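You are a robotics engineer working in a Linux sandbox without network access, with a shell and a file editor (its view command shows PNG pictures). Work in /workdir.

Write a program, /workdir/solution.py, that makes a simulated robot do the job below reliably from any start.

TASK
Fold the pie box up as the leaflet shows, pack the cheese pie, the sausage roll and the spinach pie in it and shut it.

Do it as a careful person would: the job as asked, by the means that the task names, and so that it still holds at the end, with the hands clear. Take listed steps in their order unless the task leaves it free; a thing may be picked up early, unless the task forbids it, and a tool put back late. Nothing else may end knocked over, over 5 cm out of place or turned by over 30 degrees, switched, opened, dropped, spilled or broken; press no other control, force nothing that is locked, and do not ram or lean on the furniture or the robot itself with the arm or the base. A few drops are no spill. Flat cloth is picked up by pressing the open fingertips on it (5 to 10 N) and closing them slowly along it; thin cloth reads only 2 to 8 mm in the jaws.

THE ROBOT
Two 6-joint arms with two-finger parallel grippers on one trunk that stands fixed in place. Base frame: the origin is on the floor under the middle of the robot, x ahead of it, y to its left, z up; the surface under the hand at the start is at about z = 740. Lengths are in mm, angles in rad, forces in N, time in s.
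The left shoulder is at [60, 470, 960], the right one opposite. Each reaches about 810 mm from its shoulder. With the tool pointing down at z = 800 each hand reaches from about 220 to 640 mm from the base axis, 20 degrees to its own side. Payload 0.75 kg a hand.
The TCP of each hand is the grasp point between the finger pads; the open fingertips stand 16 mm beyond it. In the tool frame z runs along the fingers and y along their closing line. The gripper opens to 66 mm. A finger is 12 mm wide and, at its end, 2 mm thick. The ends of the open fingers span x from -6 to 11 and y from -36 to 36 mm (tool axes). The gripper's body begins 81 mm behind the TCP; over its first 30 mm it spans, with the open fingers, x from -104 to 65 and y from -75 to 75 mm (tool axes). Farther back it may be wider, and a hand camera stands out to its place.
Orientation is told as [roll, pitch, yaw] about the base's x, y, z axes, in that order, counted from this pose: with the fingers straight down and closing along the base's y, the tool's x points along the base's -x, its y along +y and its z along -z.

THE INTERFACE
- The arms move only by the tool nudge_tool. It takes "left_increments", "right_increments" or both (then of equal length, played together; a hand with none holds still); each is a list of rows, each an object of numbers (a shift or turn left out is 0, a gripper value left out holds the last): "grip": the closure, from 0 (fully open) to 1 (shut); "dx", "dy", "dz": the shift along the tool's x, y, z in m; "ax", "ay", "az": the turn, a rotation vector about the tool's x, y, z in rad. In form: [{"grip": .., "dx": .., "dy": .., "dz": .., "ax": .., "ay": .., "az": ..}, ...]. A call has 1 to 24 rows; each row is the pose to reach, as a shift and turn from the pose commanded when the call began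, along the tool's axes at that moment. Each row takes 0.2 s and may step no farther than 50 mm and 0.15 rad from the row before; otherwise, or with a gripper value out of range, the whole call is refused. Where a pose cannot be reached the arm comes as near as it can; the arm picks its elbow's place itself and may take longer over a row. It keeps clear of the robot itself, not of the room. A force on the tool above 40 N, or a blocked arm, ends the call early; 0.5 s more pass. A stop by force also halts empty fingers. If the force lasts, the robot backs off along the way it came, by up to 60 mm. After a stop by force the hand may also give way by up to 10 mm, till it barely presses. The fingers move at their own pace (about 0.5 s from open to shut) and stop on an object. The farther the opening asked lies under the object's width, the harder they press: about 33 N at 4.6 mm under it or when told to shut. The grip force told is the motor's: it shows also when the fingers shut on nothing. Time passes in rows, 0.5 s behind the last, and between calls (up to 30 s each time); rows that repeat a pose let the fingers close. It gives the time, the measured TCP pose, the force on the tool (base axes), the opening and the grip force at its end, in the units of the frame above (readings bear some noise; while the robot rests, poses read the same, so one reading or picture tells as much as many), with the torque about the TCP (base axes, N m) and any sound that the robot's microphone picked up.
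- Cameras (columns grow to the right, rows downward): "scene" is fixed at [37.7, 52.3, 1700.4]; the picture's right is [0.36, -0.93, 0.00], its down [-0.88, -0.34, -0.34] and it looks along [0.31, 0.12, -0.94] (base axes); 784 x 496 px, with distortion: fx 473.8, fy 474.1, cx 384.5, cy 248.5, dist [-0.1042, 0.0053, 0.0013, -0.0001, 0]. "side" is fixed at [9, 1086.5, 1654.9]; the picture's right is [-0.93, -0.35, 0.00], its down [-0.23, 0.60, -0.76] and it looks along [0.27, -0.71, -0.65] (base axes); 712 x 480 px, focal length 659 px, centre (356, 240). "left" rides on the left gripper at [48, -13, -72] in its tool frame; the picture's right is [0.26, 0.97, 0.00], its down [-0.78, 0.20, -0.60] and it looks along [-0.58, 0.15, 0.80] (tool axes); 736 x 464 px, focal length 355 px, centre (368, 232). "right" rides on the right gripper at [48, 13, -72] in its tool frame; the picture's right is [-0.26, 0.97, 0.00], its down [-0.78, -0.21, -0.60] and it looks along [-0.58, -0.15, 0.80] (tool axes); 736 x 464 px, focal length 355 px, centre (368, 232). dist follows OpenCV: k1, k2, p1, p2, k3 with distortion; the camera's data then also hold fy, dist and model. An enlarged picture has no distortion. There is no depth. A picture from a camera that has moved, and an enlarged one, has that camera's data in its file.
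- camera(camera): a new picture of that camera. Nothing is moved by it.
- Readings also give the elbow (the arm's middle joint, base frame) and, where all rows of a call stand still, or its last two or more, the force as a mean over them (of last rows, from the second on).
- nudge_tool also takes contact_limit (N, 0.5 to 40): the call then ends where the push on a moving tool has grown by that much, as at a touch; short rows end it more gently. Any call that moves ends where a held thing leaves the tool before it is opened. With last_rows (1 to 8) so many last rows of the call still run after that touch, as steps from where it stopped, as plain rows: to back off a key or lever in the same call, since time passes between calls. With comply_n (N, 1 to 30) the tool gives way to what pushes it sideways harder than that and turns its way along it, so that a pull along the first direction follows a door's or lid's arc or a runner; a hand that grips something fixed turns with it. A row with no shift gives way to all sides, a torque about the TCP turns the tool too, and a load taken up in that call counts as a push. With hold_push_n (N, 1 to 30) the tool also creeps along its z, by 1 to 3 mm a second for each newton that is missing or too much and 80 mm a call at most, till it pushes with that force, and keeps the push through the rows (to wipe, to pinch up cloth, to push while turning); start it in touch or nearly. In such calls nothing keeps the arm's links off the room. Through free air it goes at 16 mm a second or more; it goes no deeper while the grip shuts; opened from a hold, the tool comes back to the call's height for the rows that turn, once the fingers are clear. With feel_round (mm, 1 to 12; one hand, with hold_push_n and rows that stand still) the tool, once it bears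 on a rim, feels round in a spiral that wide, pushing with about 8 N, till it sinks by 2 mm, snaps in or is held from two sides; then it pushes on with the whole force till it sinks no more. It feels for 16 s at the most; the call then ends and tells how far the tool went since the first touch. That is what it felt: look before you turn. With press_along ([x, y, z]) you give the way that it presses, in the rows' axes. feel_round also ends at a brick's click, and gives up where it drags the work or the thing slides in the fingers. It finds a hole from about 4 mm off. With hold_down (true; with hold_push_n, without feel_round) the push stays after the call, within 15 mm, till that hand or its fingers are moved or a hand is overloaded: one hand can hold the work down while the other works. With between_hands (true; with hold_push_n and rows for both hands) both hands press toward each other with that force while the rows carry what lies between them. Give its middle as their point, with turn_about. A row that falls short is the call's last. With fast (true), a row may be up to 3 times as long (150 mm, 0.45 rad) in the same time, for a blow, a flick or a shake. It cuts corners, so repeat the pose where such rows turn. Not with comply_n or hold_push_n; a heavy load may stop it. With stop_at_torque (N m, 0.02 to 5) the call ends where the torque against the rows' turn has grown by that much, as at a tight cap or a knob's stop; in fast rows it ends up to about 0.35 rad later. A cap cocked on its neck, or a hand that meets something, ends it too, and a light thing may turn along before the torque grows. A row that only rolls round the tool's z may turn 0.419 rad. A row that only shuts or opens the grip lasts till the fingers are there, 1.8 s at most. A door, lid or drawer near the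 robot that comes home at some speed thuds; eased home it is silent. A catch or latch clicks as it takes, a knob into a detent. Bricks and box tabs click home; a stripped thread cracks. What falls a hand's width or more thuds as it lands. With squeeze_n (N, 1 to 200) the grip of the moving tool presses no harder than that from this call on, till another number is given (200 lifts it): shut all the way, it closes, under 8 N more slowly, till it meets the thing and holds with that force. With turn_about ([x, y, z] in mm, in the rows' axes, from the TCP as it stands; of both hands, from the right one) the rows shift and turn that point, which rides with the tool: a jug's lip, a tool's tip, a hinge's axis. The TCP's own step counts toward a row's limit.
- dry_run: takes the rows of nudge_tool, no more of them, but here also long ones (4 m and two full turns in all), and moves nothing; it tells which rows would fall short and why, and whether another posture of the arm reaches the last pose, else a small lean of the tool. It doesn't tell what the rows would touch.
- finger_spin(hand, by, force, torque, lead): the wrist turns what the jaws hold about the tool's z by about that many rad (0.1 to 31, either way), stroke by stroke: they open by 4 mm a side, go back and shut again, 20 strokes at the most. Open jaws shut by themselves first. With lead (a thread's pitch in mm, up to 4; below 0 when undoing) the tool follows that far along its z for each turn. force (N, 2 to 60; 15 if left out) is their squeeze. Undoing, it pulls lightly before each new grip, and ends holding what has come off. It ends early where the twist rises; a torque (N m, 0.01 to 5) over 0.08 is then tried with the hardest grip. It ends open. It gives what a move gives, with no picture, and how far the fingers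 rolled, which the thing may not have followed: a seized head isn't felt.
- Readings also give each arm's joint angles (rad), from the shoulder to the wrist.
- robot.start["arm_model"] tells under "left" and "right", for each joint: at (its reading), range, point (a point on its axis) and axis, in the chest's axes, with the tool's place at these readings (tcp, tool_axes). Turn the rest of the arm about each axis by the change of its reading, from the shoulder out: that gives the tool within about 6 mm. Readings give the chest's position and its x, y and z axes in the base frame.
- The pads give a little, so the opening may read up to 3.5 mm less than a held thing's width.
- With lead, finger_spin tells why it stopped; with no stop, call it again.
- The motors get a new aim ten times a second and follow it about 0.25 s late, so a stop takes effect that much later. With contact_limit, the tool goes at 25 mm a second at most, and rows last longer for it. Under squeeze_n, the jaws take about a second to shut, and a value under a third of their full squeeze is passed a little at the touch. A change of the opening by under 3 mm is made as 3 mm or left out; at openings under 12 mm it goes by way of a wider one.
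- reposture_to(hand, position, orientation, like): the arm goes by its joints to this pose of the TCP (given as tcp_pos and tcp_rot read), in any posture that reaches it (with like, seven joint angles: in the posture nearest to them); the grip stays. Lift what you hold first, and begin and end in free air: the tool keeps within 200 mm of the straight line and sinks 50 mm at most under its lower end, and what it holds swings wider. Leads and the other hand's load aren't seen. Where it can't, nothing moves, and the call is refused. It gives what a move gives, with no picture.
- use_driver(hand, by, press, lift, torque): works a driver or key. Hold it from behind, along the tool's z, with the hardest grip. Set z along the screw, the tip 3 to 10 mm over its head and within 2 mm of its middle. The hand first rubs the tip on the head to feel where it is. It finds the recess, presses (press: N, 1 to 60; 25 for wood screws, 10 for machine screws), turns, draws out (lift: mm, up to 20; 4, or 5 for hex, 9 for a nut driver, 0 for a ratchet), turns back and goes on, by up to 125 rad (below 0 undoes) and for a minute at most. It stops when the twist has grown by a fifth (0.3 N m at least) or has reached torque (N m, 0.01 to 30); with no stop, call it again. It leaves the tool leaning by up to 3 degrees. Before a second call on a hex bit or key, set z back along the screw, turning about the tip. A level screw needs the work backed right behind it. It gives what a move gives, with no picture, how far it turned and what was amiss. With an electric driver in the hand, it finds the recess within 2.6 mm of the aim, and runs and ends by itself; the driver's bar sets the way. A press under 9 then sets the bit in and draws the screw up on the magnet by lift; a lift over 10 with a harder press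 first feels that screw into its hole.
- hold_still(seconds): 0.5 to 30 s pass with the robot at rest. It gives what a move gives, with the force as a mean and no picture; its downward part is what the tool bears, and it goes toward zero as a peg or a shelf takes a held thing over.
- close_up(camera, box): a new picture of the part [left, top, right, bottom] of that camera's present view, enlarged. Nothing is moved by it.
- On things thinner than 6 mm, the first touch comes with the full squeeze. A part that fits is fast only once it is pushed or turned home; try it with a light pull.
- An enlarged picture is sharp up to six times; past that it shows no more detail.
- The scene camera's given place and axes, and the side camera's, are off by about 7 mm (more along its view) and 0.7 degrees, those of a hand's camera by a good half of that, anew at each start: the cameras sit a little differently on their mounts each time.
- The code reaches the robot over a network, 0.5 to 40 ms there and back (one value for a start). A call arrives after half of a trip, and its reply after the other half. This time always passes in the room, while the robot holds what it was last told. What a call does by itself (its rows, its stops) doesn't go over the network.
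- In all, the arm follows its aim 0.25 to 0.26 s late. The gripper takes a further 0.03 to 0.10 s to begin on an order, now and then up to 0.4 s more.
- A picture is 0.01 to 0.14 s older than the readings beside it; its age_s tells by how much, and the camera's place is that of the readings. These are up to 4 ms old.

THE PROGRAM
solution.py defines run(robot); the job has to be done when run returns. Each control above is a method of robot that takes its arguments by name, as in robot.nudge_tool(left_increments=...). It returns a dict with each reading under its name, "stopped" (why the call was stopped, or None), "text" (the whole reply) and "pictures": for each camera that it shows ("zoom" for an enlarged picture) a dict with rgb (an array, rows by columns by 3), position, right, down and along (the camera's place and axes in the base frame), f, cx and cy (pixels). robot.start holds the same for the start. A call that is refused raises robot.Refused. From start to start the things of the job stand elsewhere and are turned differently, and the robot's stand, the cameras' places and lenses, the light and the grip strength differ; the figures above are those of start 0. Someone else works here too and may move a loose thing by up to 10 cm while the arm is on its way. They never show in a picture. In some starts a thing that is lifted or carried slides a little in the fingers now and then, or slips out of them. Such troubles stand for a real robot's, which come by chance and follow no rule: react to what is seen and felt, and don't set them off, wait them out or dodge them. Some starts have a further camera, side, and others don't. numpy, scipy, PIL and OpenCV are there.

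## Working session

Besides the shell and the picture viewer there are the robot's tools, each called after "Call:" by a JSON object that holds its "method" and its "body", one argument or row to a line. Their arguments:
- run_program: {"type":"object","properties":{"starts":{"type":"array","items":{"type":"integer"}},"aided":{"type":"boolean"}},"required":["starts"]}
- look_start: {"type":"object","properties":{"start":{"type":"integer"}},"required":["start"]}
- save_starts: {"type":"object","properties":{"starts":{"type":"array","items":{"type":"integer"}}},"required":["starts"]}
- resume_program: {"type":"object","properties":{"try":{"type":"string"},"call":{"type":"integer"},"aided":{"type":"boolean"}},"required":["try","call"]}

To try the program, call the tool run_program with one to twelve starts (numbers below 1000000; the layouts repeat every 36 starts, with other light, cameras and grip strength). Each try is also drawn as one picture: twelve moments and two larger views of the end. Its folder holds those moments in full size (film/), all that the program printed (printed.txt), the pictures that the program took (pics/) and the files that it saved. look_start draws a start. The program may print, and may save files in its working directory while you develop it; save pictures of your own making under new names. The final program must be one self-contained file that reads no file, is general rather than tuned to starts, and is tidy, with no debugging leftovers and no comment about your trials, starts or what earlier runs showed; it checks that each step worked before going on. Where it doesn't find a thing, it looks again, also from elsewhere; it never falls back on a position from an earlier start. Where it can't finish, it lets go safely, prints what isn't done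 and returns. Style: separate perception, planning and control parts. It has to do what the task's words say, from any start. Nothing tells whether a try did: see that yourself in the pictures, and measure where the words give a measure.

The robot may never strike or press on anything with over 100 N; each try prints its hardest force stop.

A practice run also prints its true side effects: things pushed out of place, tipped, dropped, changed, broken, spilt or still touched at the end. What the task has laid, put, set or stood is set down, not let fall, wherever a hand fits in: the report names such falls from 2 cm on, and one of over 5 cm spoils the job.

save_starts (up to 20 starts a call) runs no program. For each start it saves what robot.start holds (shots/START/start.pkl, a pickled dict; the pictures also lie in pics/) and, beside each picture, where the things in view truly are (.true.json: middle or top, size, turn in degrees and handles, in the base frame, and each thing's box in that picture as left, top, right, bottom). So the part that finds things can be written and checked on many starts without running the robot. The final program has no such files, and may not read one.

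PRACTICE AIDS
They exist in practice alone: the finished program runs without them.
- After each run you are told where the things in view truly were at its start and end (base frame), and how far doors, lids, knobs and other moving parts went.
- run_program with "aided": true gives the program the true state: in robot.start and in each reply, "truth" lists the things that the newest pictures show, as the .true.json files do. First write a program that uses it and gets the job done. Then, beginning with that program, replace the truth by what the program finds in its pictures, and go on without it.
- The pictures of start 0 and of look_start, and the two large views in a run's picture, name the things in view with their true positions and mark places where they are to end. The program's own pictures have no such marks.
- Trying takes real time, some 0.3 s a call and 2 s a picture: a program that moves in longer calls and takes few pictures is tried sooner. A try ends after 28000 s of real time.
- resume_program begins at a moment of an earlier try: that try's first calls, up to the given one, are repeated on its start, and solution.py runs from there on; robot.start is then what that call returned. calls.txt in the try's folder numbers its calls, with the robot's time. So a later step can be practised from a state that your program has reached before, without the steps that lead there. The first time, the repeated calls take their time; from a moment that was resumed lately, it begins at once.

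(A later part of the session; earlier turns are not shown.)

```bash
cd /workdir; cat dev/x2.py dev/x3.py; for i in 15 16 17 18 19 20 21 22 23 24; do echo "#e$i"; cat dev/e$i.py; done; cat dev/cal_s1.py; cat mk lg
```

```text
def tilted(B,s,phi,piv=155):
    p=vec(-s*piv,0,0); R=turn((0,-s*rad(phi),0)); return B@Pose(p-R@p,R)
def carry(m,h,H,*Bs):
    B=truebox(m); P=[]
    for B1 in Bs:
        n=int(max(B.gap(B1)[0],B.gap(B1)[1]*300)/15)+1; P+=[H(B.toward(B1,(i+1)/n)) for i in range(n)]; B=B1
    mv(m,h,*P); HELD[0]=B; sh(m,h,'carry')
def stroke(m,h,s,pts,tag='',k=-1,B=None,**kw):
    """rows of (u,v,z,az,tilt,hd,w): inner finger tip"""
    B=B or truebox(m); pts=[np.r_[p,0][:7] for p in pts]; R=[];G=[]
    def T(p): return ftool(B,s,*p[:6],of=vec(2,k*s*p[6]/2,16))
    for a,b in zip(pts,pts[1:]):
        n=int(max(T(a).gap(T(b))[0]/10,T(a).gap(T(b))[1]/0.09,abs(a[6]-b[6])/12))+1; P=[a+(b-a)*(i+1)/n for i in range(n)]
        qs=m.postures(h,[T(p) for p in P]); check(m,h,qs,b[6]); dense(m,h,qs,[p[6] for p in P]); m.play({h:qs},{h:[1-p[6]/66 for p in P]},**kw); sh(m,h,tag+str([int(x) for x in b]).replace(' ',''),(2,k*s*m.width(h)/2,16))

def ept(m,ear,a,r,h,off):
    S=Box(Pose(),truestate(m).angles); s=PANELS[ear].outward[0]; sv=1 if 'back' in ear else -1
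    return tuple(S.but({ear:a}).frames()[ear]((s*(88.5+r),sv*(58.5+h),1-off))*[s,1,1])
def droop(m):
    W=HELD[0]@PANELS['front'].folded(rad(90)); HELD[0]=W@PANELS['front'].folded(rad(truestate(m).angles['front'])).inverse()
def ears(m,side,dwell=8):
    s=SIDES[side]; h=side; B=truebox(m); e=side+' back ear'; o=(-22,52,-100,30); o2=(-28,50,-100,30)
    if s<0: o=(-10,50,-90,30); o2=(-10,55,-110,30)
    P=[ept(m,e,0,85,60,26)+o,ept(m,e,0,42,35,24)+o,ept(m,e,0,42,34,3)+o,ept(m,e,35,42,33,3)+o,ept(m,e,70,42,32,3)+o,ept(m,e,110,42,32,3)+o2,ept(m,e,148,42,32,3)+o2]
    Q=[(140,-82,85,0,42,-95),(130,-80,28,0,42,-95),(126,-38,28,0,42,-95),(103,-19,28,0,44,-95),(75,-18,28,5,46,-95),(55,-32,30,15,48,-95)]
    if s<0: Q=[q[:3]+(12,38,-90) for q in Q]
    T=ftool(B,s,*P[0][:6],of=vec(2,-s*15,16)); goto(m,h,T,1-30/66); stroke(m,h,s,P,'be')
    m.wait(dwell); sh(m,h,'dwell'); shot(m,'scene',(s*70,30,30),110)
    stroke(m,h,s,[P[-1],(80,8,62)+o2,(125,-15,85,-15 if s>0 else 0,46,-95,0),Q[0]]); expect(m,**{side+' back ear':85})
    stroke(m,h,s,Q,'fe')
    m.wait(dwell); sh(m,h,'dwell'); shot(m,'scene',(s*70,-30,30),110)
    stroke(m,h,s,[Q[-1],(78,-18,50,5,42,-95),(130,-25,80,0,42,-95)]); expect(m,**{side+' front ear':85})
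def dense(m,h,qs,ws):
    sp=space(m,h); g=np.min([Solids(arm_parts(sp.arm,q,w)).gaps(sp.solids).min(0) for q,w in zip(qs,ws)],0)
    o=['%s:%d'%(n,x) for n,x in zip(sp.solids.names,g) if x<16 and any(k in n for k in('wing','lid','other','deck'))]
    mg=min(min(np.minimum(q-sp.arm.comfort(q)[0],sp.arm.comfort(q)[1]-q)) for q in qs)
    if o or mg<0.15: log('    near',*o,'mg %.2f'%mg)

def raise_chain(m,side):
    s=SIDES[side]; h=side; B=truebox(m); pol=lambda r,a:(90.7+r*np.cos(rad(a))+2*np.sin(rad(a)),-25 if s>0 else -25-a/6,r*np.sin(rad(a))-1)
    az=(10,8,0,-12,-22) if s>0 else (0,0,-5,-10,-15)
    hd=90; P=[(250,-25,-18,az[0],62,hd,66),(185,-25,-24,az[0],62,hd,66),pol(85,5)+(az[1],60,hd,66),pol(66,30)+(az[2],54,hd,66),pol(56,60)+(az[3],46,hd,66),pol(54,89)+(az[4],40,hd,66)]
    goto(m,h,ftool(B,s,*P[0][:6],of=vec(2,-33*s,16)),0); stroke(m,h,s,P,'up',k=-1); m.wait(4); expect(m,**{side+' outer':50})
    stroke(m,h,s,[P[-1],P[-2],pol(80,40)+P[-2][3:],pol(150,38)+P[-2][3:],pol(170,45)+P[-2][3:]],'away',k=-1)
def letgo(m,h,d=45):
    mv(m,h,m.meant(h),rest=1,grip=0.55); mv(m,h,m.meant(h)@Pose((0,0,-d))); HELD[0]=None; sh(m,h,'letgo')
def square(m,lam=31):
    h='left'; S=truestate(m); B=S.pose; e='right back ear'; w=S.angles['back']
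    G=S.but({'back':90,e:90}).frames()[e].inverse()@ftool(B,1,88.5,20,32,-90,lam,-90); T=lambda w:S.but({'back':w,e:89}).frames()[e]@G
    goto(m,h,T(w)@Pose((0,0,-50)),0.55); mv(m,h,T(w),step=12); sh(m,h,'at ear'); mv(m,h,T(w),rest=1,grip=1); sh(m,h,'pinch')
    mv(m,h,*[T(x) for x in np.linspace(w,93,7)[1:]],rest=1); sh(m,h,'pull'); expect(m,back=86); mv(m,h,m.meant(h),rest=1,grip=0.6); mv(m,h,m.meant(h)+vec(0,0,60)); sh(m,h,'off')
def roll(m,side,F=20):
    s=SIDES[side]; h=side; B=truebox(m); o=(0,33,-98,50) if s>0 else (-8,25,-107,50)
    P=[(205,-18,75)+o,(160,-18,78)+o,(125,-18,84)+o]
    goto(m,h,ftool(B,s,*P[0][:6],of=vec(2,-s*25,16)),1-50/66); stroke(m,h,s,P,'up'); expect(m,**{side+' outer':85})
    Q=[P[-1],(92,-15,95,-10,33,-95,55),(52,-12,96,-30,33,-90,56),(42,-8,70,-50,30,-90,56),(50,-2,42,-70,26,-90,45),(70,2,25,-82,23,-90,23)]
    if s<0: Q=[P[-1],(92,-15,95,-15,24,-100,55),(52,-12,96,-40,22,-92,56),(42,-8,70,-60,22,-90,56),(50,-2,42,-80,23,-90,45),(70,2,25,-90,22,-90,23)]
    stroke(m,h,s,Q[:4],'over'); shot(m,'scene',(s*90,0,50),130); stroke(m,h,s,Q[3:],'down'); shot(m,'scene',(s*90,0,50),130)
    lock(m,side)
def lock(m,side):
    s=SIDES[side]; h=side; B=truebox(m); T=ftool(B,s,87,4,27,-90,23,-90); mv(m,h,T,rest=5,grip=1); sh(m,h,'squeeze'); mv(m,h,T,rest=3,grip=1,squeeze_n=6); q=m.arms[h].q.copy(); n=0
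    for F in(12,17,22,28):
        bear(m,h,-UP*F,q=q,n=2); n+=m.reply['text'].count('click'); log(F,n,m.force(h))
        if n>=2: break
    expect(m,**{side+' '+k:90 for k in('outer','top','inner')}); m.play({h:[m.arms[h].q.copy()]*3},{h:0.7},squeeze_n=200); sh(m,h,'open')
def holdside(m,side,lam=24,z=32):
    s=SIDES[side]; h=side; G=ftool(Pose(),s,88.3,4,z,-90,lam,-90); H=lambda B:B@G; mv(m,h,H(truebox(m))); mv(m,h,H(truebox(m)),grip=1); sh(m,h,'holdside'); return H

def lidframe(m):
    S=truestate(m); return S.frames()['lid']@Box(Pose(),{'back':90}).frames()['lid'].inverse()
def onlid(m,h,s,pts,**k):
    L=lidframe(m) if LID[0] is None else LID[0]; B=truebox(m); old=HELD[0]; global truebox_override
    stroke(m,h,s,pts,B=L,**k)
LID=[None]
def holdlid(m,side='right',hd=180):
    s=SIDES[side]; h=side; L=lidframe(m); T=ftool(L,s,66,58.5,103,0,66,hd); LID[0]=L
    goto(m,h,T@Pose((0,0,-85)),0.4); mv(m,h,T,step=15); mv(m,h,T,rest=1,grip=1); sh(m,h,'holdlid')
def tuck(m,end=14):
    h='left'; s=-1; o=(0,15,0); f=lambda w,d,g:(30,58.5-w,179+d)+o+(g,)
    P=[f(-22,75,56),f(-14,38,56),f(20,40,56),f(42,18,58),f(45,-5,58),f(38,-25,50),f(22,-36,27),f(end-1,-36,end)]
    goto(m,h,ftool(LID[0],s,*P[0][:6],of=vec(2,28,16)),1-56/66); onlid(m,h,s,P,tag='tk',k=-1); m.wait(8); sh(m,h,'dwell'); shot(m,'side',(0,50,150),130)
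    onlid(m,h,s,[P[-1],f(52,-30,64),f(56,20,64),f(50,50,64)],k=-1); expect(m,tuck=95)
def wing(m,side,hd=180):
    s=SIDES[side]; h=side; o=(0,62,hd); k=1 if hd==180 else -1; f=lambda a,w,g,d=54:(83+a,58.5-w,65+d)+o+(g,)
    P=[f(85,-22,56,65),f(44,-14,56),f(34,25,56),f(10,42,58),f(-15,41,56),f(-32,30,40),f(-37,20,23)]
    goto(m,h,ftool(LID[0],s,*P[0][:6],of=vec(2,k*s*28,16)),1-56/66); onlid(m,h,s,P,tag='wg',k=k); m.wait(8); sh(m,h,'dwell'); shot(m,'side',(0,50,130),130)
    onlid(m,h,s,[P[-1],f(-15,42,56),f(15,44,58),f(60,44,58,70)],k=k); expect(m,**{side+' wing':88})
def holdtuck(m,beta=0,sg=-1):
    h='left'; F=truestate(m).frames()['tuck']; z=vec(np.sin(rad(beta)),-np.cos(rad(beta)),0); y=vec(0,0,sg); R=np.stack([np.cross(y,z),y,z],1); T=F@Pose(vec(-25,236.5+36,1)-R@TIP,R)
    goto(m,h,T@Pose((0,0,-60)),0.4); log(m.arms[h].q); mv(m,h,T,step=15); mv(m,h,T,rest=1,grip=1); sh(m,h,'holdtuck')
PIES={}
def pies(m):
    for t in m.reply.get('truth',[]):
        if t['name'] in('cheese pie','spinach pie','sausage roll'): PIES[t['name']]=t
    B=truebox(m); return ' '.join('%s%s/%d/%d'%(k[:2],np.round(B.inverse()(t['centre'])).astype(int),(t['yaw']-deg(Box(B).yaw)+90)%180-90,t['tilt']) for k,t in PIES.items() if norm(B.inverse()(t['centre']))<150)
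def leaned(B,p,lam,psi):
    R=turn((0,rad(psi),0))@ftool(Pose(),1,0,0,0,-90,lam,-90).R; return B@Pose(vec(*p)-R@TIP,R)
def pack(m,name,at,lam,psi,z,ahead=0):
    h='right'; a=m.arms[h]; pies(m); t=PIES[name]; best=None
    for yaw in([t['yaw']+90,t['yaw']-90] if name!='spinach pie' else range(0,360,30)):
        T=leaned(on_table(*t['centre'][:2],rad(yaw)),(0,-ahead,11),lam-3,psi*0.3); q=a.posture(T)
        if q is not None and (best is None or abs(q[5])<best[0]): best=abs(q[5]),T
    T=best[1]; goto(m,h,T+vec(0,0,70),0); mv(m,h,T+vec(0,0,20),T,step=12,rest=1); mv(m,h,T,rest=7,grip=1,squeeze_n=4); w=m.width(h); log('grip',w,m.reply[h+'_finger_force'])
    mv(m,h,T+vec(0,0,100),step=20); log('lifted',m.width(h),m.force(h),m.reply['stopped'])
    B=truebox(m); f=lambda ku,dv,z,k=1:leaned(B,(at[0]*ku,at[1]+dv,z),lam,psi*k); dv=min(0,8-at[1])
    goto(m,h,f(.5,dv,100,.5)); mv(m,h,f(.6,dv,60,.8),f(.85,dv*.5,z+10),f(1,0,z),step=12,rest=1); sh(m,h,'placed'); log(pies(m))
    mv(m,h,m.meant(h),rest=3,grip=1-min(66,w+12)/66); log('open',m.width(h),pies(m)); mv(m,h,m.meant(h)@Pose((0,0,-25)),f(.5,dv,100,.5),step=15); log(pies(m))
def shut(m):
    h='left'; S=truestate(m); B=S.pose; R0=ftool(Pose(),-1,0,0,0,0,12,0).R; H=Box(Pose(),S.angles).frames()['lid']((-10,122.7,1))
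    def T(th,d,psi,w,off=1):
        a=rad(th); p=H+vec(0,-np.sin(a),np.cos(a))*d+off*vec(0,np.cos(a),np.sin(a)); R=turn((rad(psi),0,0))@R0; return B@Pose(p-R@vec(2,-w/2,16),R)
    P=[(-4,135,-15,66,8),(-4,98,-15,66,8),(15,92,-12,66,1),(35,82,-8,66,1),(52,74,0,62,1),(54,74,0,42,1),(62,74,7,42,1),(70,74,14,42,1),(74,80,10,62,1),(82,92,5,66,1),(92,96,0,66,1)]
    goto(m,h,T(*P[0]),0)
    for a,b in zip(P,P[1:]):
        R=[np.array(a)+(np.array(b)-np.array(a))*t for t in(.25,.5,.75,1,1)]; m.play({h:m.postures(h,[T(*r) for r in R])},{h:[1-r[3]/66 for r in R]}); sh(m,h,'lid%d'%b[0])
    m.wait(10); sh(m,h,'dwell'); mv(m,h,m.meant(h)+vec(0,0,60),step=10); sh(m,h,'off'); m.wait(20); sh(m,h,'later')
def tuck2(m):
    h='left'; s=-1; o=(0,15,0); f=lambda w,d,g:(30,58.5-w,179+d)+o+(g,)
    P=[f(-22,75,56),f(-14,38,56),f(20,40,56),f(42,18,58),f(45,-5,58),f(40,-22,52)]
    goto(m,h,ftool(LID[0],s,*P[0][:6],of=vec(2,28,16)),1-56/66); onlid(m,h,s,P,tag='tk',k=-1)
    onlid(m,h,s,[P[-1],f(45,-5,58),f(48,20,60),f(45,65,60)],k=-1); expect(m,tuck=65)
def shut2(m,a=35,b=29):
    h='left'; S=truestate(m); B=S.pose; R0=ftool(Pose(),-1,0,0,0,0,0,180).R; H=Box(Pose(),S.angles).frames()['lid']((-10,122.7,1)); t0=S.angles['tuck']
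    e=lambda x:vec(0,-np.sin(rad(x)),np.cos(rad(x)))
    back=lambda th:H+e(th)*(113.8-a)+e(th-90); front=lambda th,ta:H+e(th)*113.8+e(th+ta)*b+e(th+ta-90)
    def fork(p,psi,w,side): R=turn((rad(psi),0,0))@R0; return B@Pose(p-R@vec(2,-side*w/2,16),R),w
    def both(th,ta):
        c=front(th,ta)-back(th); return fork(back(th),deg(np.arctan2(-c[2],-c[1])),norm(c),-1)
    P=[fork(front(0,t0)+vec(0,0,30),-5,60,1),fork(front(0,t0),-5,60,1),fork(front(10,78),-5,60,1),fork(front(25,85),-5,60,1),fork(front(42,92),-5,56,1),both(42,92),both(48,105),both(55,113),both(62,113),both(70,111),fork(back(71),14,52,-1),fork(back(76),5,62,-1),fork(back(84),-4,62,-1),fork(back(93),-8,62,-1)]
    goto(m,h,P[0][0],1-60/66)
    for i,(A,Z) in enumerate(zip(P,P[1:])):
        T=(.25,.5,.75,1,1); m.play({h:m.postures(h,[A[0].toward(Z[0],t) for t in T])},{h:[1-(A[1]+(Z[1]-A[1])*t)/66 for t in T]}); sh(m,h,'lid%d w%.0f/%.0f'%(i,Z[1],m.width(h)))
    m.wait(10); sh(m,h,'dwell'); shot(m,'side',(0,0,40),110); mv(m,h,m.meant(h)+vec(0,0,60),step=10); sh(m,h,'off'); m.wait(20); sh(m,h,'later')
#e15
def go(m):
    hold2(m,'right',(115,88),0,32,0,F=22)
    prime(m,'left','left back ear',85,N=9,down=9,co=0.35,stepa=5,top=60,tilt=7); expect(m,left_back_ear=22)
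    unload(m,'right',(0,-20,50)); home(m,'right')
    rollwall(m,'back',top=160,end=on_table(420,200,rad(-108)))
    goto(m,'left',tool(truebox(m),(-155,-85,60),180,7,0),0); m.robot.camera(camera='scene')
    hold2(m,'right',(115,-88),0,32,180,F=22)
    prime(m,'left','left front ear',-85,N=9,down=9,co=0.35,stepa=5,top=60,tilt=7); expect(m,left_front_ear=22)
    unload(m,'right',(0,-20,50)); home(m,'right')
    rollwall(m,'front',top=152,end=on_table(350,200,rad(-105)))
    home(m,'left'); m.robot.camera(camera='scene'); m.wait(1); sh(m,'left')
#e16
def go(m):
    H=holdwall(m,'right',u=35,beta=25); expect(m,front=90); B=on_table(385,150,rad(-102)); carry(m,'left',H,tilted(truebox(m),1,10,140),tilted(B,1,18,140)); ears(m,'right')
    goto(m,'right',ftool(truebox(m),1,275,-25,20,10,60,90),0); carry(m,'left',H,tilted(on_table(370,140,rad(-92)),1,15,140)); raise_chain(m,'right'); home(m,'right')
    B=on_table(368,160,rad(-80)); carry(m,'left',H,tilted(B,1,5,140),B); expect(m,B); mv(m,'left',m.meant('left'),rest=1,grip=0.7); HELD[0]=None; m.robot.camera(camera='scene'); m.wait(0.5)
    mv(m,'left',H(truebox(m))); mv(m,'left',H(truebox(m)),grip=1); square(m); roll(m,'right'); m.robot.camera(camera='scene'); m.wait(1); sh(m,'right')
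#e17
def go(m):
    letgo(m,'left'); square(m); holdwall(m,'right',u=35,beta=22); expect(m,front=90); roll(m,'right'); m.robot.camera(camera='scene'); m.wait(1); sh(m,'right')
#e18
def txt(m): log('   w',m.width('right'),m.reply['right_finger_force'],[l for l in m.reply['text'].split('\n') if not l.startswith(('left','right','chest','time'))],[ (k,round(v,1)) for k,v in truestate(m).angles.items() if k.startswith('right') and 'ear' not in k])
def go(m):
    h='right'; B=truebox(m)
    for z,F in((12,8),(12,20),(12,200)):
        T=ftool(B,1,87,10,z,-90,22,-90); mv(m,h,T,step=8); mv(m,h,T,rest=7,grip=1,squeeze_n=F); sh(m,h,'squeeze'); txt(m)
    for dz in(4,8,14):
        mv(m,h,T+vec(0,0,dz),rest=2); sh(m,h,'up'); txt(m)
    mv(m,h,m.meant(h),rest=2,grip=0.5,squeeze_n=200); sh(m,h,'open'); txt(m); mv(m,h,ftool(B,1,92,-25,100,-70,28,-90)); sh(m,h,'off'); shot(m,'scene',(90,0,30),70)
#e19
def go(m):
    lock(m,'right'); letgo(m,'left'); H=holdside(m,'right'); B=on_table(395,150,rad(-83)); carry(m,'right',H,B); expect(m,B); HELD[0]=None; home(m,'left'); m.robot.camera(camera='scene'); m.wait(.5)
    ears(m,'left'); goto(m,'left',ftool(truebox(m),-1,275,-25,80,0,45,90),0); B=truebox(m); carry(m,'right',H,tilted(B,-1,13,91)); raise_chain(m,'left'); B=on_table(405,150,rad(-72)); carry(m,'right',H,tilted(B,-1,4,91),B); expect(m,B); HELD[0]=None
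    roll(m,'left'); letgo(m,'left',70); letgo(m,'right',70); home(m,'left'); home(m,'right'); m.robot.camera(camera='scene'); m.wait(1); sh(m,'right')
#e20
MUTE|=set('LFE RFE LBE RBE LO RO LT RT LI RI FW'.split())
def go(m):
    B=truebox(m); goto(m,'right',ftool(B,1,88,-25,110,-90,24,-90),0.6); H=holdside(m,'right'); B=on_table(385,150,rad(-88)); carry(m,'right',H,B); expect(m,B); letgo(m,'right',70); m.robot.camera(camera='scene'); m.wait(.5)
    holdlid(m); tuck(m); wing(m,'left'); holdtuck(m); letgo(m,'right',80); wing(m,'right'); letgo(m,'left',70); home(m,'right'); m.robot.camera(camera='scene'); m.wait(1); sh(m,'right')
#e21
def txt(m,tag,h='left'): log(tag,'w%.1f g%.1f'%(m.width(h),m.reply[h+'_finger_force']),'F',m.force(h),'tip',truebox(m).inverse()(m.pose(h)(TIP)),[round(v,1) for k,v in truestate(m).angles.items() if k.startswith('left') and 'wing' not in k and 'ear' not in k],[l[:80] for l in m.reply['text'].split('\n') if not l.startswith(('left','right','chest','time'))])
def go(m):
    h='left'; B=truebox(m); txt(m,'start')
    T=ftool(B,-1,87,4,27,-90,22,-90); mv(m,h,T,rest=5,grip=1); txt(m,'squeeze')
    mv(m,h,T,rest=3,grip=1,squeeze_n=6); txt(m,'ease'); q=m.arms[h].q.copy()
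    for F in(6,10,14,18,22): bear(m,h,-UP*F,q=q,n=2); txt(m,'press')
    m.play({h:[m.arms[h].q.copy()]*3},{h:0.7},squeeze_n=200); txt(m,'open'); mv(m,h,m.meant(h)@Pose((0,0,-70))); txt(m,'off'); m.wait(20); txt(m,'wait')
#e22
def go(m):
    lock(m,'right'); letgo(m,'left'); H=holdside(m,'right'); B=on_table(395,150,rad(-83)); carry(m,'right',H,B); expect(m,B); HELD[0]=None; home(m,'left'); m.robot.camera(camera='scene'); m.wait(.5)
    ears(m,'left'); goto(m,'left',ftool(truebox(m),-1,275,-25,80,0,45,90),0); B=truebox(m); carry(m,'right',H,tilted(B,-1,13,91)); raise_chain(m,'left'); B=on_table(405,150,rad(-72)); carry(m,'right',H,tilted(B,-1,4,91),B); expect(m,B); HELD[0]=None
    roll(m,'left'); letgo(m,'right',70); home(m,'right'); log('PACK'); MUTE.update('LFE RFE LBE RBE LO RO LT RT LI RI FW'.split())
    H=holdside(m,'left',16,45); B=on_table(330,100,rad(-3)); carry(m,'left',H,on_table(370,135,rad(-35)),B); expect(m,B); letgo(m,'left',70); home(m,'left'); m.robot.camera(camera='scene'); m.wait(.5); part2(m)
def part2(m):
    pack(m,'cheese pie',(-28,21),20,7,54,push=-50); pack(m,'spinach pie',(28,24),20,-7,54,push=50); pack(m,'sausage roll',(1,-15),12,0,33,ahead=9); home(m,'right'); m.robot.camera(camera='scene'); m.wait(.5); log(pies(m)); shot(m,'scene',(0,0,20),90)
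#e23
MUTE.update('LFE RFE LBE RBE LO RO LT RT LI RI FW'.split())
def go(m):
    pack(m,'cheese pie',(-50,22),22,18,19); pack(m,'spinach pie',(52,26),22,-18,19); pack(m,'sausage roll',(1,-5),14,0,19,ahead=9); home(m,'right'); m.robot.camera(camera='scene'); m.wait(.5); log(pies(m)); shot(m,'scene',(0,0,20),90)
    goto(m,'left',ftool(truebox(m),-1,88,-20,110,-90,16,-90),0.6); H=holdside(m,'left',16,45); B=on_table(385,150,rad(-86)); carry(m,'left',H,on_table(370,135,rad(-35)),B); expect(m,B); letgo(m,'left',70); m.robot.camera(camera='scene'); m.wait(.5); log(pies(m)); log('LID')
    holdlid(m); tuck(m); wing(m,'left'); holdtuck(m); letgo(m,'right',80); wing(m,'right'); letgo(m,'left',70); home(m,'right'); m.robot.camera(camera='scene'); m.wait(.5); log('SHUT'); shut(m); home(m,'left'); m.robot.camera(camera='scene'); m.wait(1); sh(m,'left'); shot(m,'side',(0,0,40),110)
#e24
MUTE.update('LFE RFE LBE RBE LO RO LT RT LI RI FW'.split())
def go(m):
    holdlid(m); wing(m,'left'); tuck2(m); holdtuck(m); letgo(m,'right',80); wing(m,'right'); letgo(m,'left',70); home(m,'right'); m.robot.camera(camera='scene'); m.wait(.5); log('SHUT'); shut2(m); home(m,'left'); m.robot.camera(camera='scene'); m.wait(1); sh(m,'left'); shot(m,'side',(0,0,40),110)
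CAL= {'left': ([-0.0008984188244494128, -0.0029275674672042933, -0.0011671275703899983, 0.01661738120640069, -0.007228556201544283, -0.047137289218642076], [[-1.9053296605190666, 1.7479490195496998, 4.608005308170264], [-0.0020783669621252565, -0.004839055036766173, -0.0005308036087832593]], [[0.5500506517597401, -0.4808461856404733, -2.2771030097990206], [3.2681545478253255e-06, -0.0013210633015103635, 0.0009030844382473484]]), 'right': ([0.0028097466041002365, -0.009289756692966946, 0.005222824371300727, -0.004584527820834081, -0.035471026648310706, 0.03725728403974149], [[-1.648268549484579, -2.2823016158221874, 6.261026284145316], [0.0036797144833874526, 0.0028347583954564256, 0.004653324798507259]], [[-9.310118017577274, -0.10196196365774313, -0.12437579198558524], [0.002002768066824969, 0.0014832992651233738, 0.0028249905918838313]])}
#!/bin/bash
cat src/a_geo.py src/b_box.py src/c_arm.py src/d_space.py src/e_motion.py dev/x0.py "$@" > solution.py; python3 -m py_compile solution.py
#!/bin/bash
d=$(ls -d runs/[0-9]* | tail -1); echo $d; cut -c1-${W:-230} $d/log.txt | tail -${1:-60}
python3 dev/mont.py $((10#${d:5:3})) ${2:-3} ${3:-520} 0.75 ${4:-0:} | cut -c1-10 >/dev/null
```

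```bash
cd /workdir; cat src/f_see.py
```

```text
CARD_WARMTH = 0.35


class View:
    """A picture without distortion and the pose of its camera, with what it shows of card, of shading and of the arms.

    Card is told from the grey table and the black arms by its warm colour. The colour cast and the brightness are
    taken from the part of the picture around the focus points.
    """

    def __init__(self, picture, pose, focus, slack=0.0):
        self.pose, self.slack, self.f = pose, slack, picture["f"]
        self.centre = vec(picture["cx"], picture["cy"]) - 0.5
        rgb = cv2.GaussianBlur(picture["rgb"].astype(np.float32), (0, 0), 0.8) + 6
        self.size = np.array(rgb.shape[1::-1])
        self.light = np.log(rgb.mean(2))
        self.scale = norm(np.mean(focus, 0) - pose.p) / self.f
        warmth = np.log(rgb[..., 0] / rgb[..., 2])
        pixels = self.project(focus)
        x0, y0 = np.clip(pixels.min(0) - 25, 0, self.size - 120).astype(int)
        x1, y1 = np.clip(pixels.max(0) + 25, (x0 + 120, y0 + 120), self.size).astype(int)
        near, light = warmth[y0:y1:3, x0:x1:3], self.light[y0:y1:3, x0:x1:3]
        self.card = (warmth - np.median(near[near < np.percentile(near, 10) + 0.14])) / CARD_WARMTH
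        dark = (self.light < np.percentile(light, 80) - 0.8) & (self.card < 0.55)
        hidden = cv2.morphologyEx(dark.astype(np.uint8), cv2.MORPH_OPEN, self.disc(3))
        self.hidden = cv2.dilate(cv2.morphologyEx(hidden, cv2.MORPH_CLOSE, self.disc(8)), self.disc(3))
        self.shrink = max(1, round(1.6 / self.scale))
        self.vote = np.clip((self.card - 0.5) / 0.3, -1, 1) * (1 - self.hidden) * (self.card < 1.7)
        self.coarse_vote = self.shrunk(self.vote)

    def shrunk(self, layer):
        columns, rows = self.size // self.shrink
        part = layer[:rows * self.shrink, :columns * self.shrink].astype(np.float32)
        return cv2.resize(part, (columns, rows), interpolation=cv2.INTER_AREA)

    def disc(self, mm):
        side = 2 * max(1, round(mm / self.scale / 2)) + 1
        return cv2.getStructuringElement(cv2.MORPH_ELLIPSE, (side, side))

    def project(self, points):
        local = (np.asarray(points, float) - self.pose.p) @ self.pose.R
        return local[..., :2] / np.maximum(local[..., 2:], 8) * self.f + self.centre

    @staticmethod
    def sample(layer, pixels, outside=0):
        return cv2.remap(layer, pixels.astype(np.float32), None, cv2.INTER_LINEAR, borderValue=outside)

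    def mask(self, shapes, shrink=1):
        """Where the convex hulls of these sets of points lie in the picture."""
        mask = np.zeros(self.size[::-1] // shrink, np.uint8)
        for shape in shapes:
            pixels = np.clip((self.project(shape) + 0.5) / shrink - 0.5, -2000, 2000)
            cv2.fillConvexPoly(mask, cv2.convexHull(np.int32(pixels * 16)), 1, shift=4)
        return mask

    def cover(self, shapes, votes):
        """The sum of a shrunk layer over these shapes, in square mm."""
        mask = self.mask(shapes, self.shrink)
        return cv2.mean(votes, mask)[0] * cv2.countNonZero(mask) * (self.scale * self.shrink) ** 2

    def from_above(self, layer, low, high, z, grid):
        """A layer as it lies on the level z between two corners; rows run along x and columns along y."""
        x, y = np.meshgrid(*(np.arange(a, b, grid) for a, b in zip(low, high)), indexing="ij")
        smooth = cv2.GaussianBlur(layer.astype(np.float32), (0, 0), max(0.3, 0.4 * grid / self.scale))
        return cv2.remap(smooth, self.project(np.dstack([x, y, np.full(x.shape, z)])).astype(np.float32), None,
                         cv2.INTER_LINEAR, borderMode=cv2.BORDER_REPLICATE)


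def blank_map():
    """For each square millimetre of the flat blank, the number of the panel that covers it."""
    chart = np.full((600, 600), -1, np.int16)
    for number, panel in enumerate(PANELS.values()):
        cv2.fillPoly(chart, [np.int32((panel.corners[:, 1::-1] + 299.5) * 16)], number, shift=4)
    return chart


BLANK_MAP = blank_map()
RIM = np.vstack([panel.rim for panel in PANELS.values()])
RIM_NORMALS = np.vstack([panel.normals for panel in PANELS.values()])
RIM_OWNERS = np.concatenate([[number] * len(panel.rim) for number, panel in enumerate(PANELS.values())])


class Edges:
    """The points of the box's edges that a view should show, each with the way out of its panel across the sight."""

    def __init__(self, box, view, every=1):
        frames = list(box.frames().values())
        self.R, self.p = np.array([f.R for f in frames]), np.array([f.p for f in frames])
        self.eye, owners = view.pose.p, RIM_OWNERS[::every]
        R = self.R[owners]
        points = np.einsum("nij,nj->ni", R, RIM[::every]) + self.p[owners]
        outward, up = np.einsum("nij,nj->ni", R, RIM_NORMALS[::every]), R[:, :, 2]
        rays = points - self.eye
        ranges = np.linalg.norm(rays, axis=1)
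        across = np.cross(np.cross(up, outward), rays / ranges[:, None])
        length = np.linalg.norm(across, axis=1)
        across *= (np.sign((across * outward).sum(1)) / np.maximum(length, 1e-6))[:, None]
        points += up * np.sign((across * up).sum(1))[:, None]
        pixels = view.project(points)
        keep = (length > 0.3) & (rays @ view.pose.R[:, 2] > 30) & ((pixels > 4) & (pixels < view.size - 5)).all(1)
        points, across, owners, up, ranges = (a[keep] for a in (points, across, owners, up, ranges))
        beyond = (self.hits(points + 2.5 * across) - 1) * ranges
        before = (self.hits(points - 0.7 * across) - 1) * ranges
        beyond[owners, np.arange(len(owners))] = before[owners, np.arange(len(owners))] = np.inf
        flush = (np.abs(beyond) < 8) & (np.abs(self.R[:, :, 2] @ up.T) > 0.93)
        keep = (before.min(0) > -3) & (beyond.min(0) > -6) & ~flush.any(0)
        self.outer = np.isinf(beyond.min(0))[keep]
        self.points, self.across, self.owners = points[keep], across[keep], owners[keep]

    def hits(self, targets):
        """For each panel and target, the share of the way from the eye to the target at which the panel is met."""
        eye = np.einsum("kji,kj->ki", self.R, self.eye - self.p)[:, None]
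        rays = (targets - self.eye) @ self.R
        shares = (1 - eye[..., 2]) / np.where(rays[..., 2] == 0, 1e-9, rays[..., 2])
        cells = np.clip(eye[..., :2] + shares[..., None] * rays[..., :2] + 300, 0, 599).astype(int)
        met = BLANK_MAP[cells[..., 0], cells[..., 1]] == np.arange(len(PANELS))[:, None]
        return np.where(met & (shares > 0), shares, np.inf)

    def responses(self, view, reach):
        """Offsets across the edges, how much each looks like the edge (0 to 1), and which points are not hidden."""
        step = max(0.4, 0.65 * view.scale)
        count = int(np.ceil(reach / step)) + 6
        offsets = np.arange(-count, count + 1) * step
        if not len(self.points):
            return offsets[6:-6], np.zeros((0, len(offsets) - 12)), np.zeros(0, bool)
        start = view.project(self.points)
        pixels = start[:, None] + (view.project(self.points + self.across) - start)[:, None] * offsets[:, None]
        card, light = np.clip(view.sample(view.card, pixels), 0, 1.15), view.sample(view.light, pixels)
        hidden = view.sample(view.hidden, pixels, 1)[:, 6:-6] > 0
        outline = card[:, 4:-8] - card[:, 8:-4]
        shading = np.abs(light[:, 5:-7] - light[:, 7:-5] - (light[:, :-12] - light[:, 12:]) / 6)
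        strength = np.where(self.outer[:, None], np.maximum(outline, 0), shading / (shading + 0.08))
        return offsets[6:-6], strength * ~hidden, ~hidden[:, hidden.shape[1] // 2]


def outlines(box):
    return [frame(PANELS[name].corners) for name, frame in box.frames().items()]


def hanging_on(name):
    """The numbers of a panel and of all that hang on it."""
    names = {name}
    for other, panel in PANELS.items():
        if panel.parent in names:
            names.add(other)
    return [number for number, other in enumerate(PANELS) if other in names]


def climb(score, x, strides):
    """Changes one unknown at a time by its stride, for as long as the score grows."""
    best = score(x)
    for _ in range(8):
        before = best
        for i, stride in strides.items():
            for change in (stride, -stride):
                trial = x + change * np.eye(len(x))[i]
                value = score(trial)
                if value > best:
                    best, x = value, trial
                    break
        if best == before:
            break
    return x


class Fit:
    """Fits the box to views. Its pose may be off by so many mm and rad, each crease by so many degrees."""

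    def __init__(self, views, box, pose_doubt, doubts):
        self.views, self.prior = views, box
        self.names = [name for name in PANELS if doubts.get(name)]
        shifts = [view.slack for view in views for _ in range(3)]
        self.doubt = np.maximum(np.r_[pose_doubt, [doubts[name] for name in self.names], shifts], 1e-6)
        self.x = np.zeros(len(self.doubt))
        self.creases = {name: 6 + i for i, name in enumerate(self.names)}
        self.covariance, self.matched, self.missed = np.diag(self.doubt ** 2), 0, 0

    def box_at(self, x, view=None):
        """The box for these unknowns; for a view, moved by as much as that view's camera is off."""
        pose = Pose(self.prior.pose.p + x[:3], turn(x[3:6]) @ self.prior.pose.R)
        if view is not None:
            pose += x[self.shift_of(view)]
        return Box(pose, {**self.prior.angles, **{n: self.prior.angles[n] + x[i] for n, i in self.creases.items()}})

    def shift_of(self, view):
        first = 6 + len(self.names) + 3 * self.views.index(view)
        return slice(first, first + 3)

    @property
    def box(self):
        return self.box_at(self.x)

    @property
    def agreement(self):
        """The share of the outline in view that is found where it should be."""
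        return self.matched / (self.matched + self.missed + 3)

    def spread(self, name):
        """How far the crease's angle is still in doubt."""
        return float(np.sqrt(self.covariance[self.creases[name], self.creases[name]]))

    def cover(self, x):
        shapes = outlines(self.box_at(x))
        return sum(view.cover(shapes, view.coarse_vote) for view in self.views) - 25 * np.sum((x / self.doubt) ** 2)

    def shading(self, x):
        score = 0.0
        for view in self.views:
            edges = Edges(self.box_at(x, view), view, 2)
            _, strength, clear = edges.responses(view, 1.5)
            score += np.sum((strength.max(1, initial=0) - 0.35)[clear])
        return score

    def climb(self, indices, steps):
        lever = np.r_[1, 1, 1, 150, 150, 150, [rad(150) if name in ("back", "lid") else rad(70) for name in self.names]]
        for step in steps:
            self.x = climb(self.cover, self.x, {i: step / lever[i] for i in indices if step / lever[i] < 2 * self.doubt[i]})

    def scan(self, name, edges=True):
        """Tries a crease at all angles that it may have."""
        i, angle = self.creases[name], self.prior.angles[name]
        step = 1.5 if name in ("back", "lid", "front") and edges else 3.0
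        best = -np.inf, self.x
        for change in np.arange(max(-2.5 * self.doubt[i], -6 - angle), min(2.5 * self.doubt[i], 140 - angle), step):
            x = self.x.copy()
            x[i] = change
            best = max(best, (self.cover(x) / 40 + (self.shading(x) if edges else 0), x), key=lambda pair: pair[0])
        self.x = best[1]

    def slopes(self, box, edges, view):
        """How far each edge point moves across the sight with each unknown."""
        J = np.zeros((len(edges.points), len(self.x)))
        J[:, :3] = J[:, self.shift_of(view)] = edges.across
        J[:, 3:6] = np.cross(edges.points - box.pose.p, edges.across)
        for name, i in self.creases.items():
            number, panel = list(PANELS).index(name), PANELS[name]
            frame = Pose(edges.p[number], edges.R[number])
            moved = np.cross(frame.R @ panel.axis, edges.points - frame(panel.pivot))
            J[:, i] = (moved * edges.across).sum(1) * rad(1) * np.isin(edges.owners, hanging_on(name))
        return J

    def refine(self, reaches, without=()):
        """Draws the box's edges to the nearest edges in the views, searching ever less far."""
        skipped = [number for name in without for number in hanging_on(name)]
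        for reach in reaches:
            rows, self.matched, self.missed = [], 0, 0
            for view in self.views:
                box = self.box_at(self.x, view)
                edges = Edges(box, view)
                offsets, strength, clear = edges.responses(view, reach)
                clear &= ~np.isin(edges.owners, skipped)
                strength = strength * np.exp(-0.5 * (offsets / reach) ** 2)
                peak = strength.max(1, initial=0)
                hill = np.maximum(strength - 0.6 * peak[:, None], 0)
                hill *= np.abs(offsets - offsets[strength.argmax(1)][:, None]) < 3.5 * (offsets[1] - offsets[0])
                found = hill @ offsets / (hill.sum(1) + 1e-9)
                good = clear & (peak > 0.3)
                weight = np.where(edges.outer, 1.0, 0.25) / max(1.0, view.scale / 0.7) ** 2
                rows.append(np.c_[self.slopes(box, edges, view), found, weight][good])
                self.matched += int(np.sum(good & edges.outer))
                self.missed += int(np.sum(clear & ~good & edges.outer))
            rows = np.vstack(rows)
            J, found, step = rows[:, :-2] * self.doubt, rows[:, -2], np.zeros(len(self.x))
            for _ in range(4):
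                weight = rows[:, -1] / (1 + ((found - J @ step) / (0.3 * reach)) ** 2)
                scaled = np.linalg.inv((J.T * weight) @ J + np.eye(len(step)))
                step = scaled @ (J.T @ (weight * found) - self.x / self.doubt)
            self.x, self.covariance = self.x + step * self.doubt, scaled * np.outer(self.doubt, self.doubt)

    def solve(self):
        moving = [i for i in range(6 + len(self.names)) if self.doubt[i] > 1e-5]
        unsure = [name for name, i in self.creases.items() if self.doubt[i] >= 8]
        self.climb([i for i in moving if i < 6], (32, 16, 8))
        for name in unsure:
            self.scan(name, edges=False)
        self.climb(moving, (8, 4, 2))
        small = [name for name in unsure if name not in ("back", "front")]
        if small:
            self.refine((5, 3), without=small)
        for name in small:
            self.scan(name)
        self.refine((5, 4, 3, 2.5, 2, 2))
        return self


def lying(mm, degrees):
    """The doubt about the pose of a box that lies on the table."""
    return vec(mm, mm, 0, 0, 0, rad(degrees))


def floating(mm, degrees):
    return vec(mm, mm, mm, *[rad(degrees)] * 3)


def find_box(views, angles, doubts):
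    """Searches the whole table for a box with its creases at about these angles."""
    view, low, high = views[0], (200, -350), (620, 560)
    mass = cv2.GaussianBlur(np.maximum(view.from_above(view.vote, low, high, TABLE + 10, 10), 0), (0, 0), 7)
    middle = np.add(low, 10 * np.array(np.unravel_index(mass.argmax(), mass.shape)))
    own_middle = np.mean([shape.mean(0) for shape in outlines(Box(Pose(), angles))], 0)
    fits = []
    for yaw in rad(np.arange(0, 360, 20)):
        pose = on_table(*(middle - (turn((0, 0, yaw)) @ own_middle)[:2]), yaw)
        fits.append(Fit(views, Box(pose, angles), lying(100, 40), doubts))
        fits[-1].climb((0, 1), (30, 15))
    best = sorted(fits, key=lambda fit: -fit.cover(fit.x))[:4]
    return max((fit.solve() for fit in best), key=lambda fit: fit.matched - fit.missed)
```

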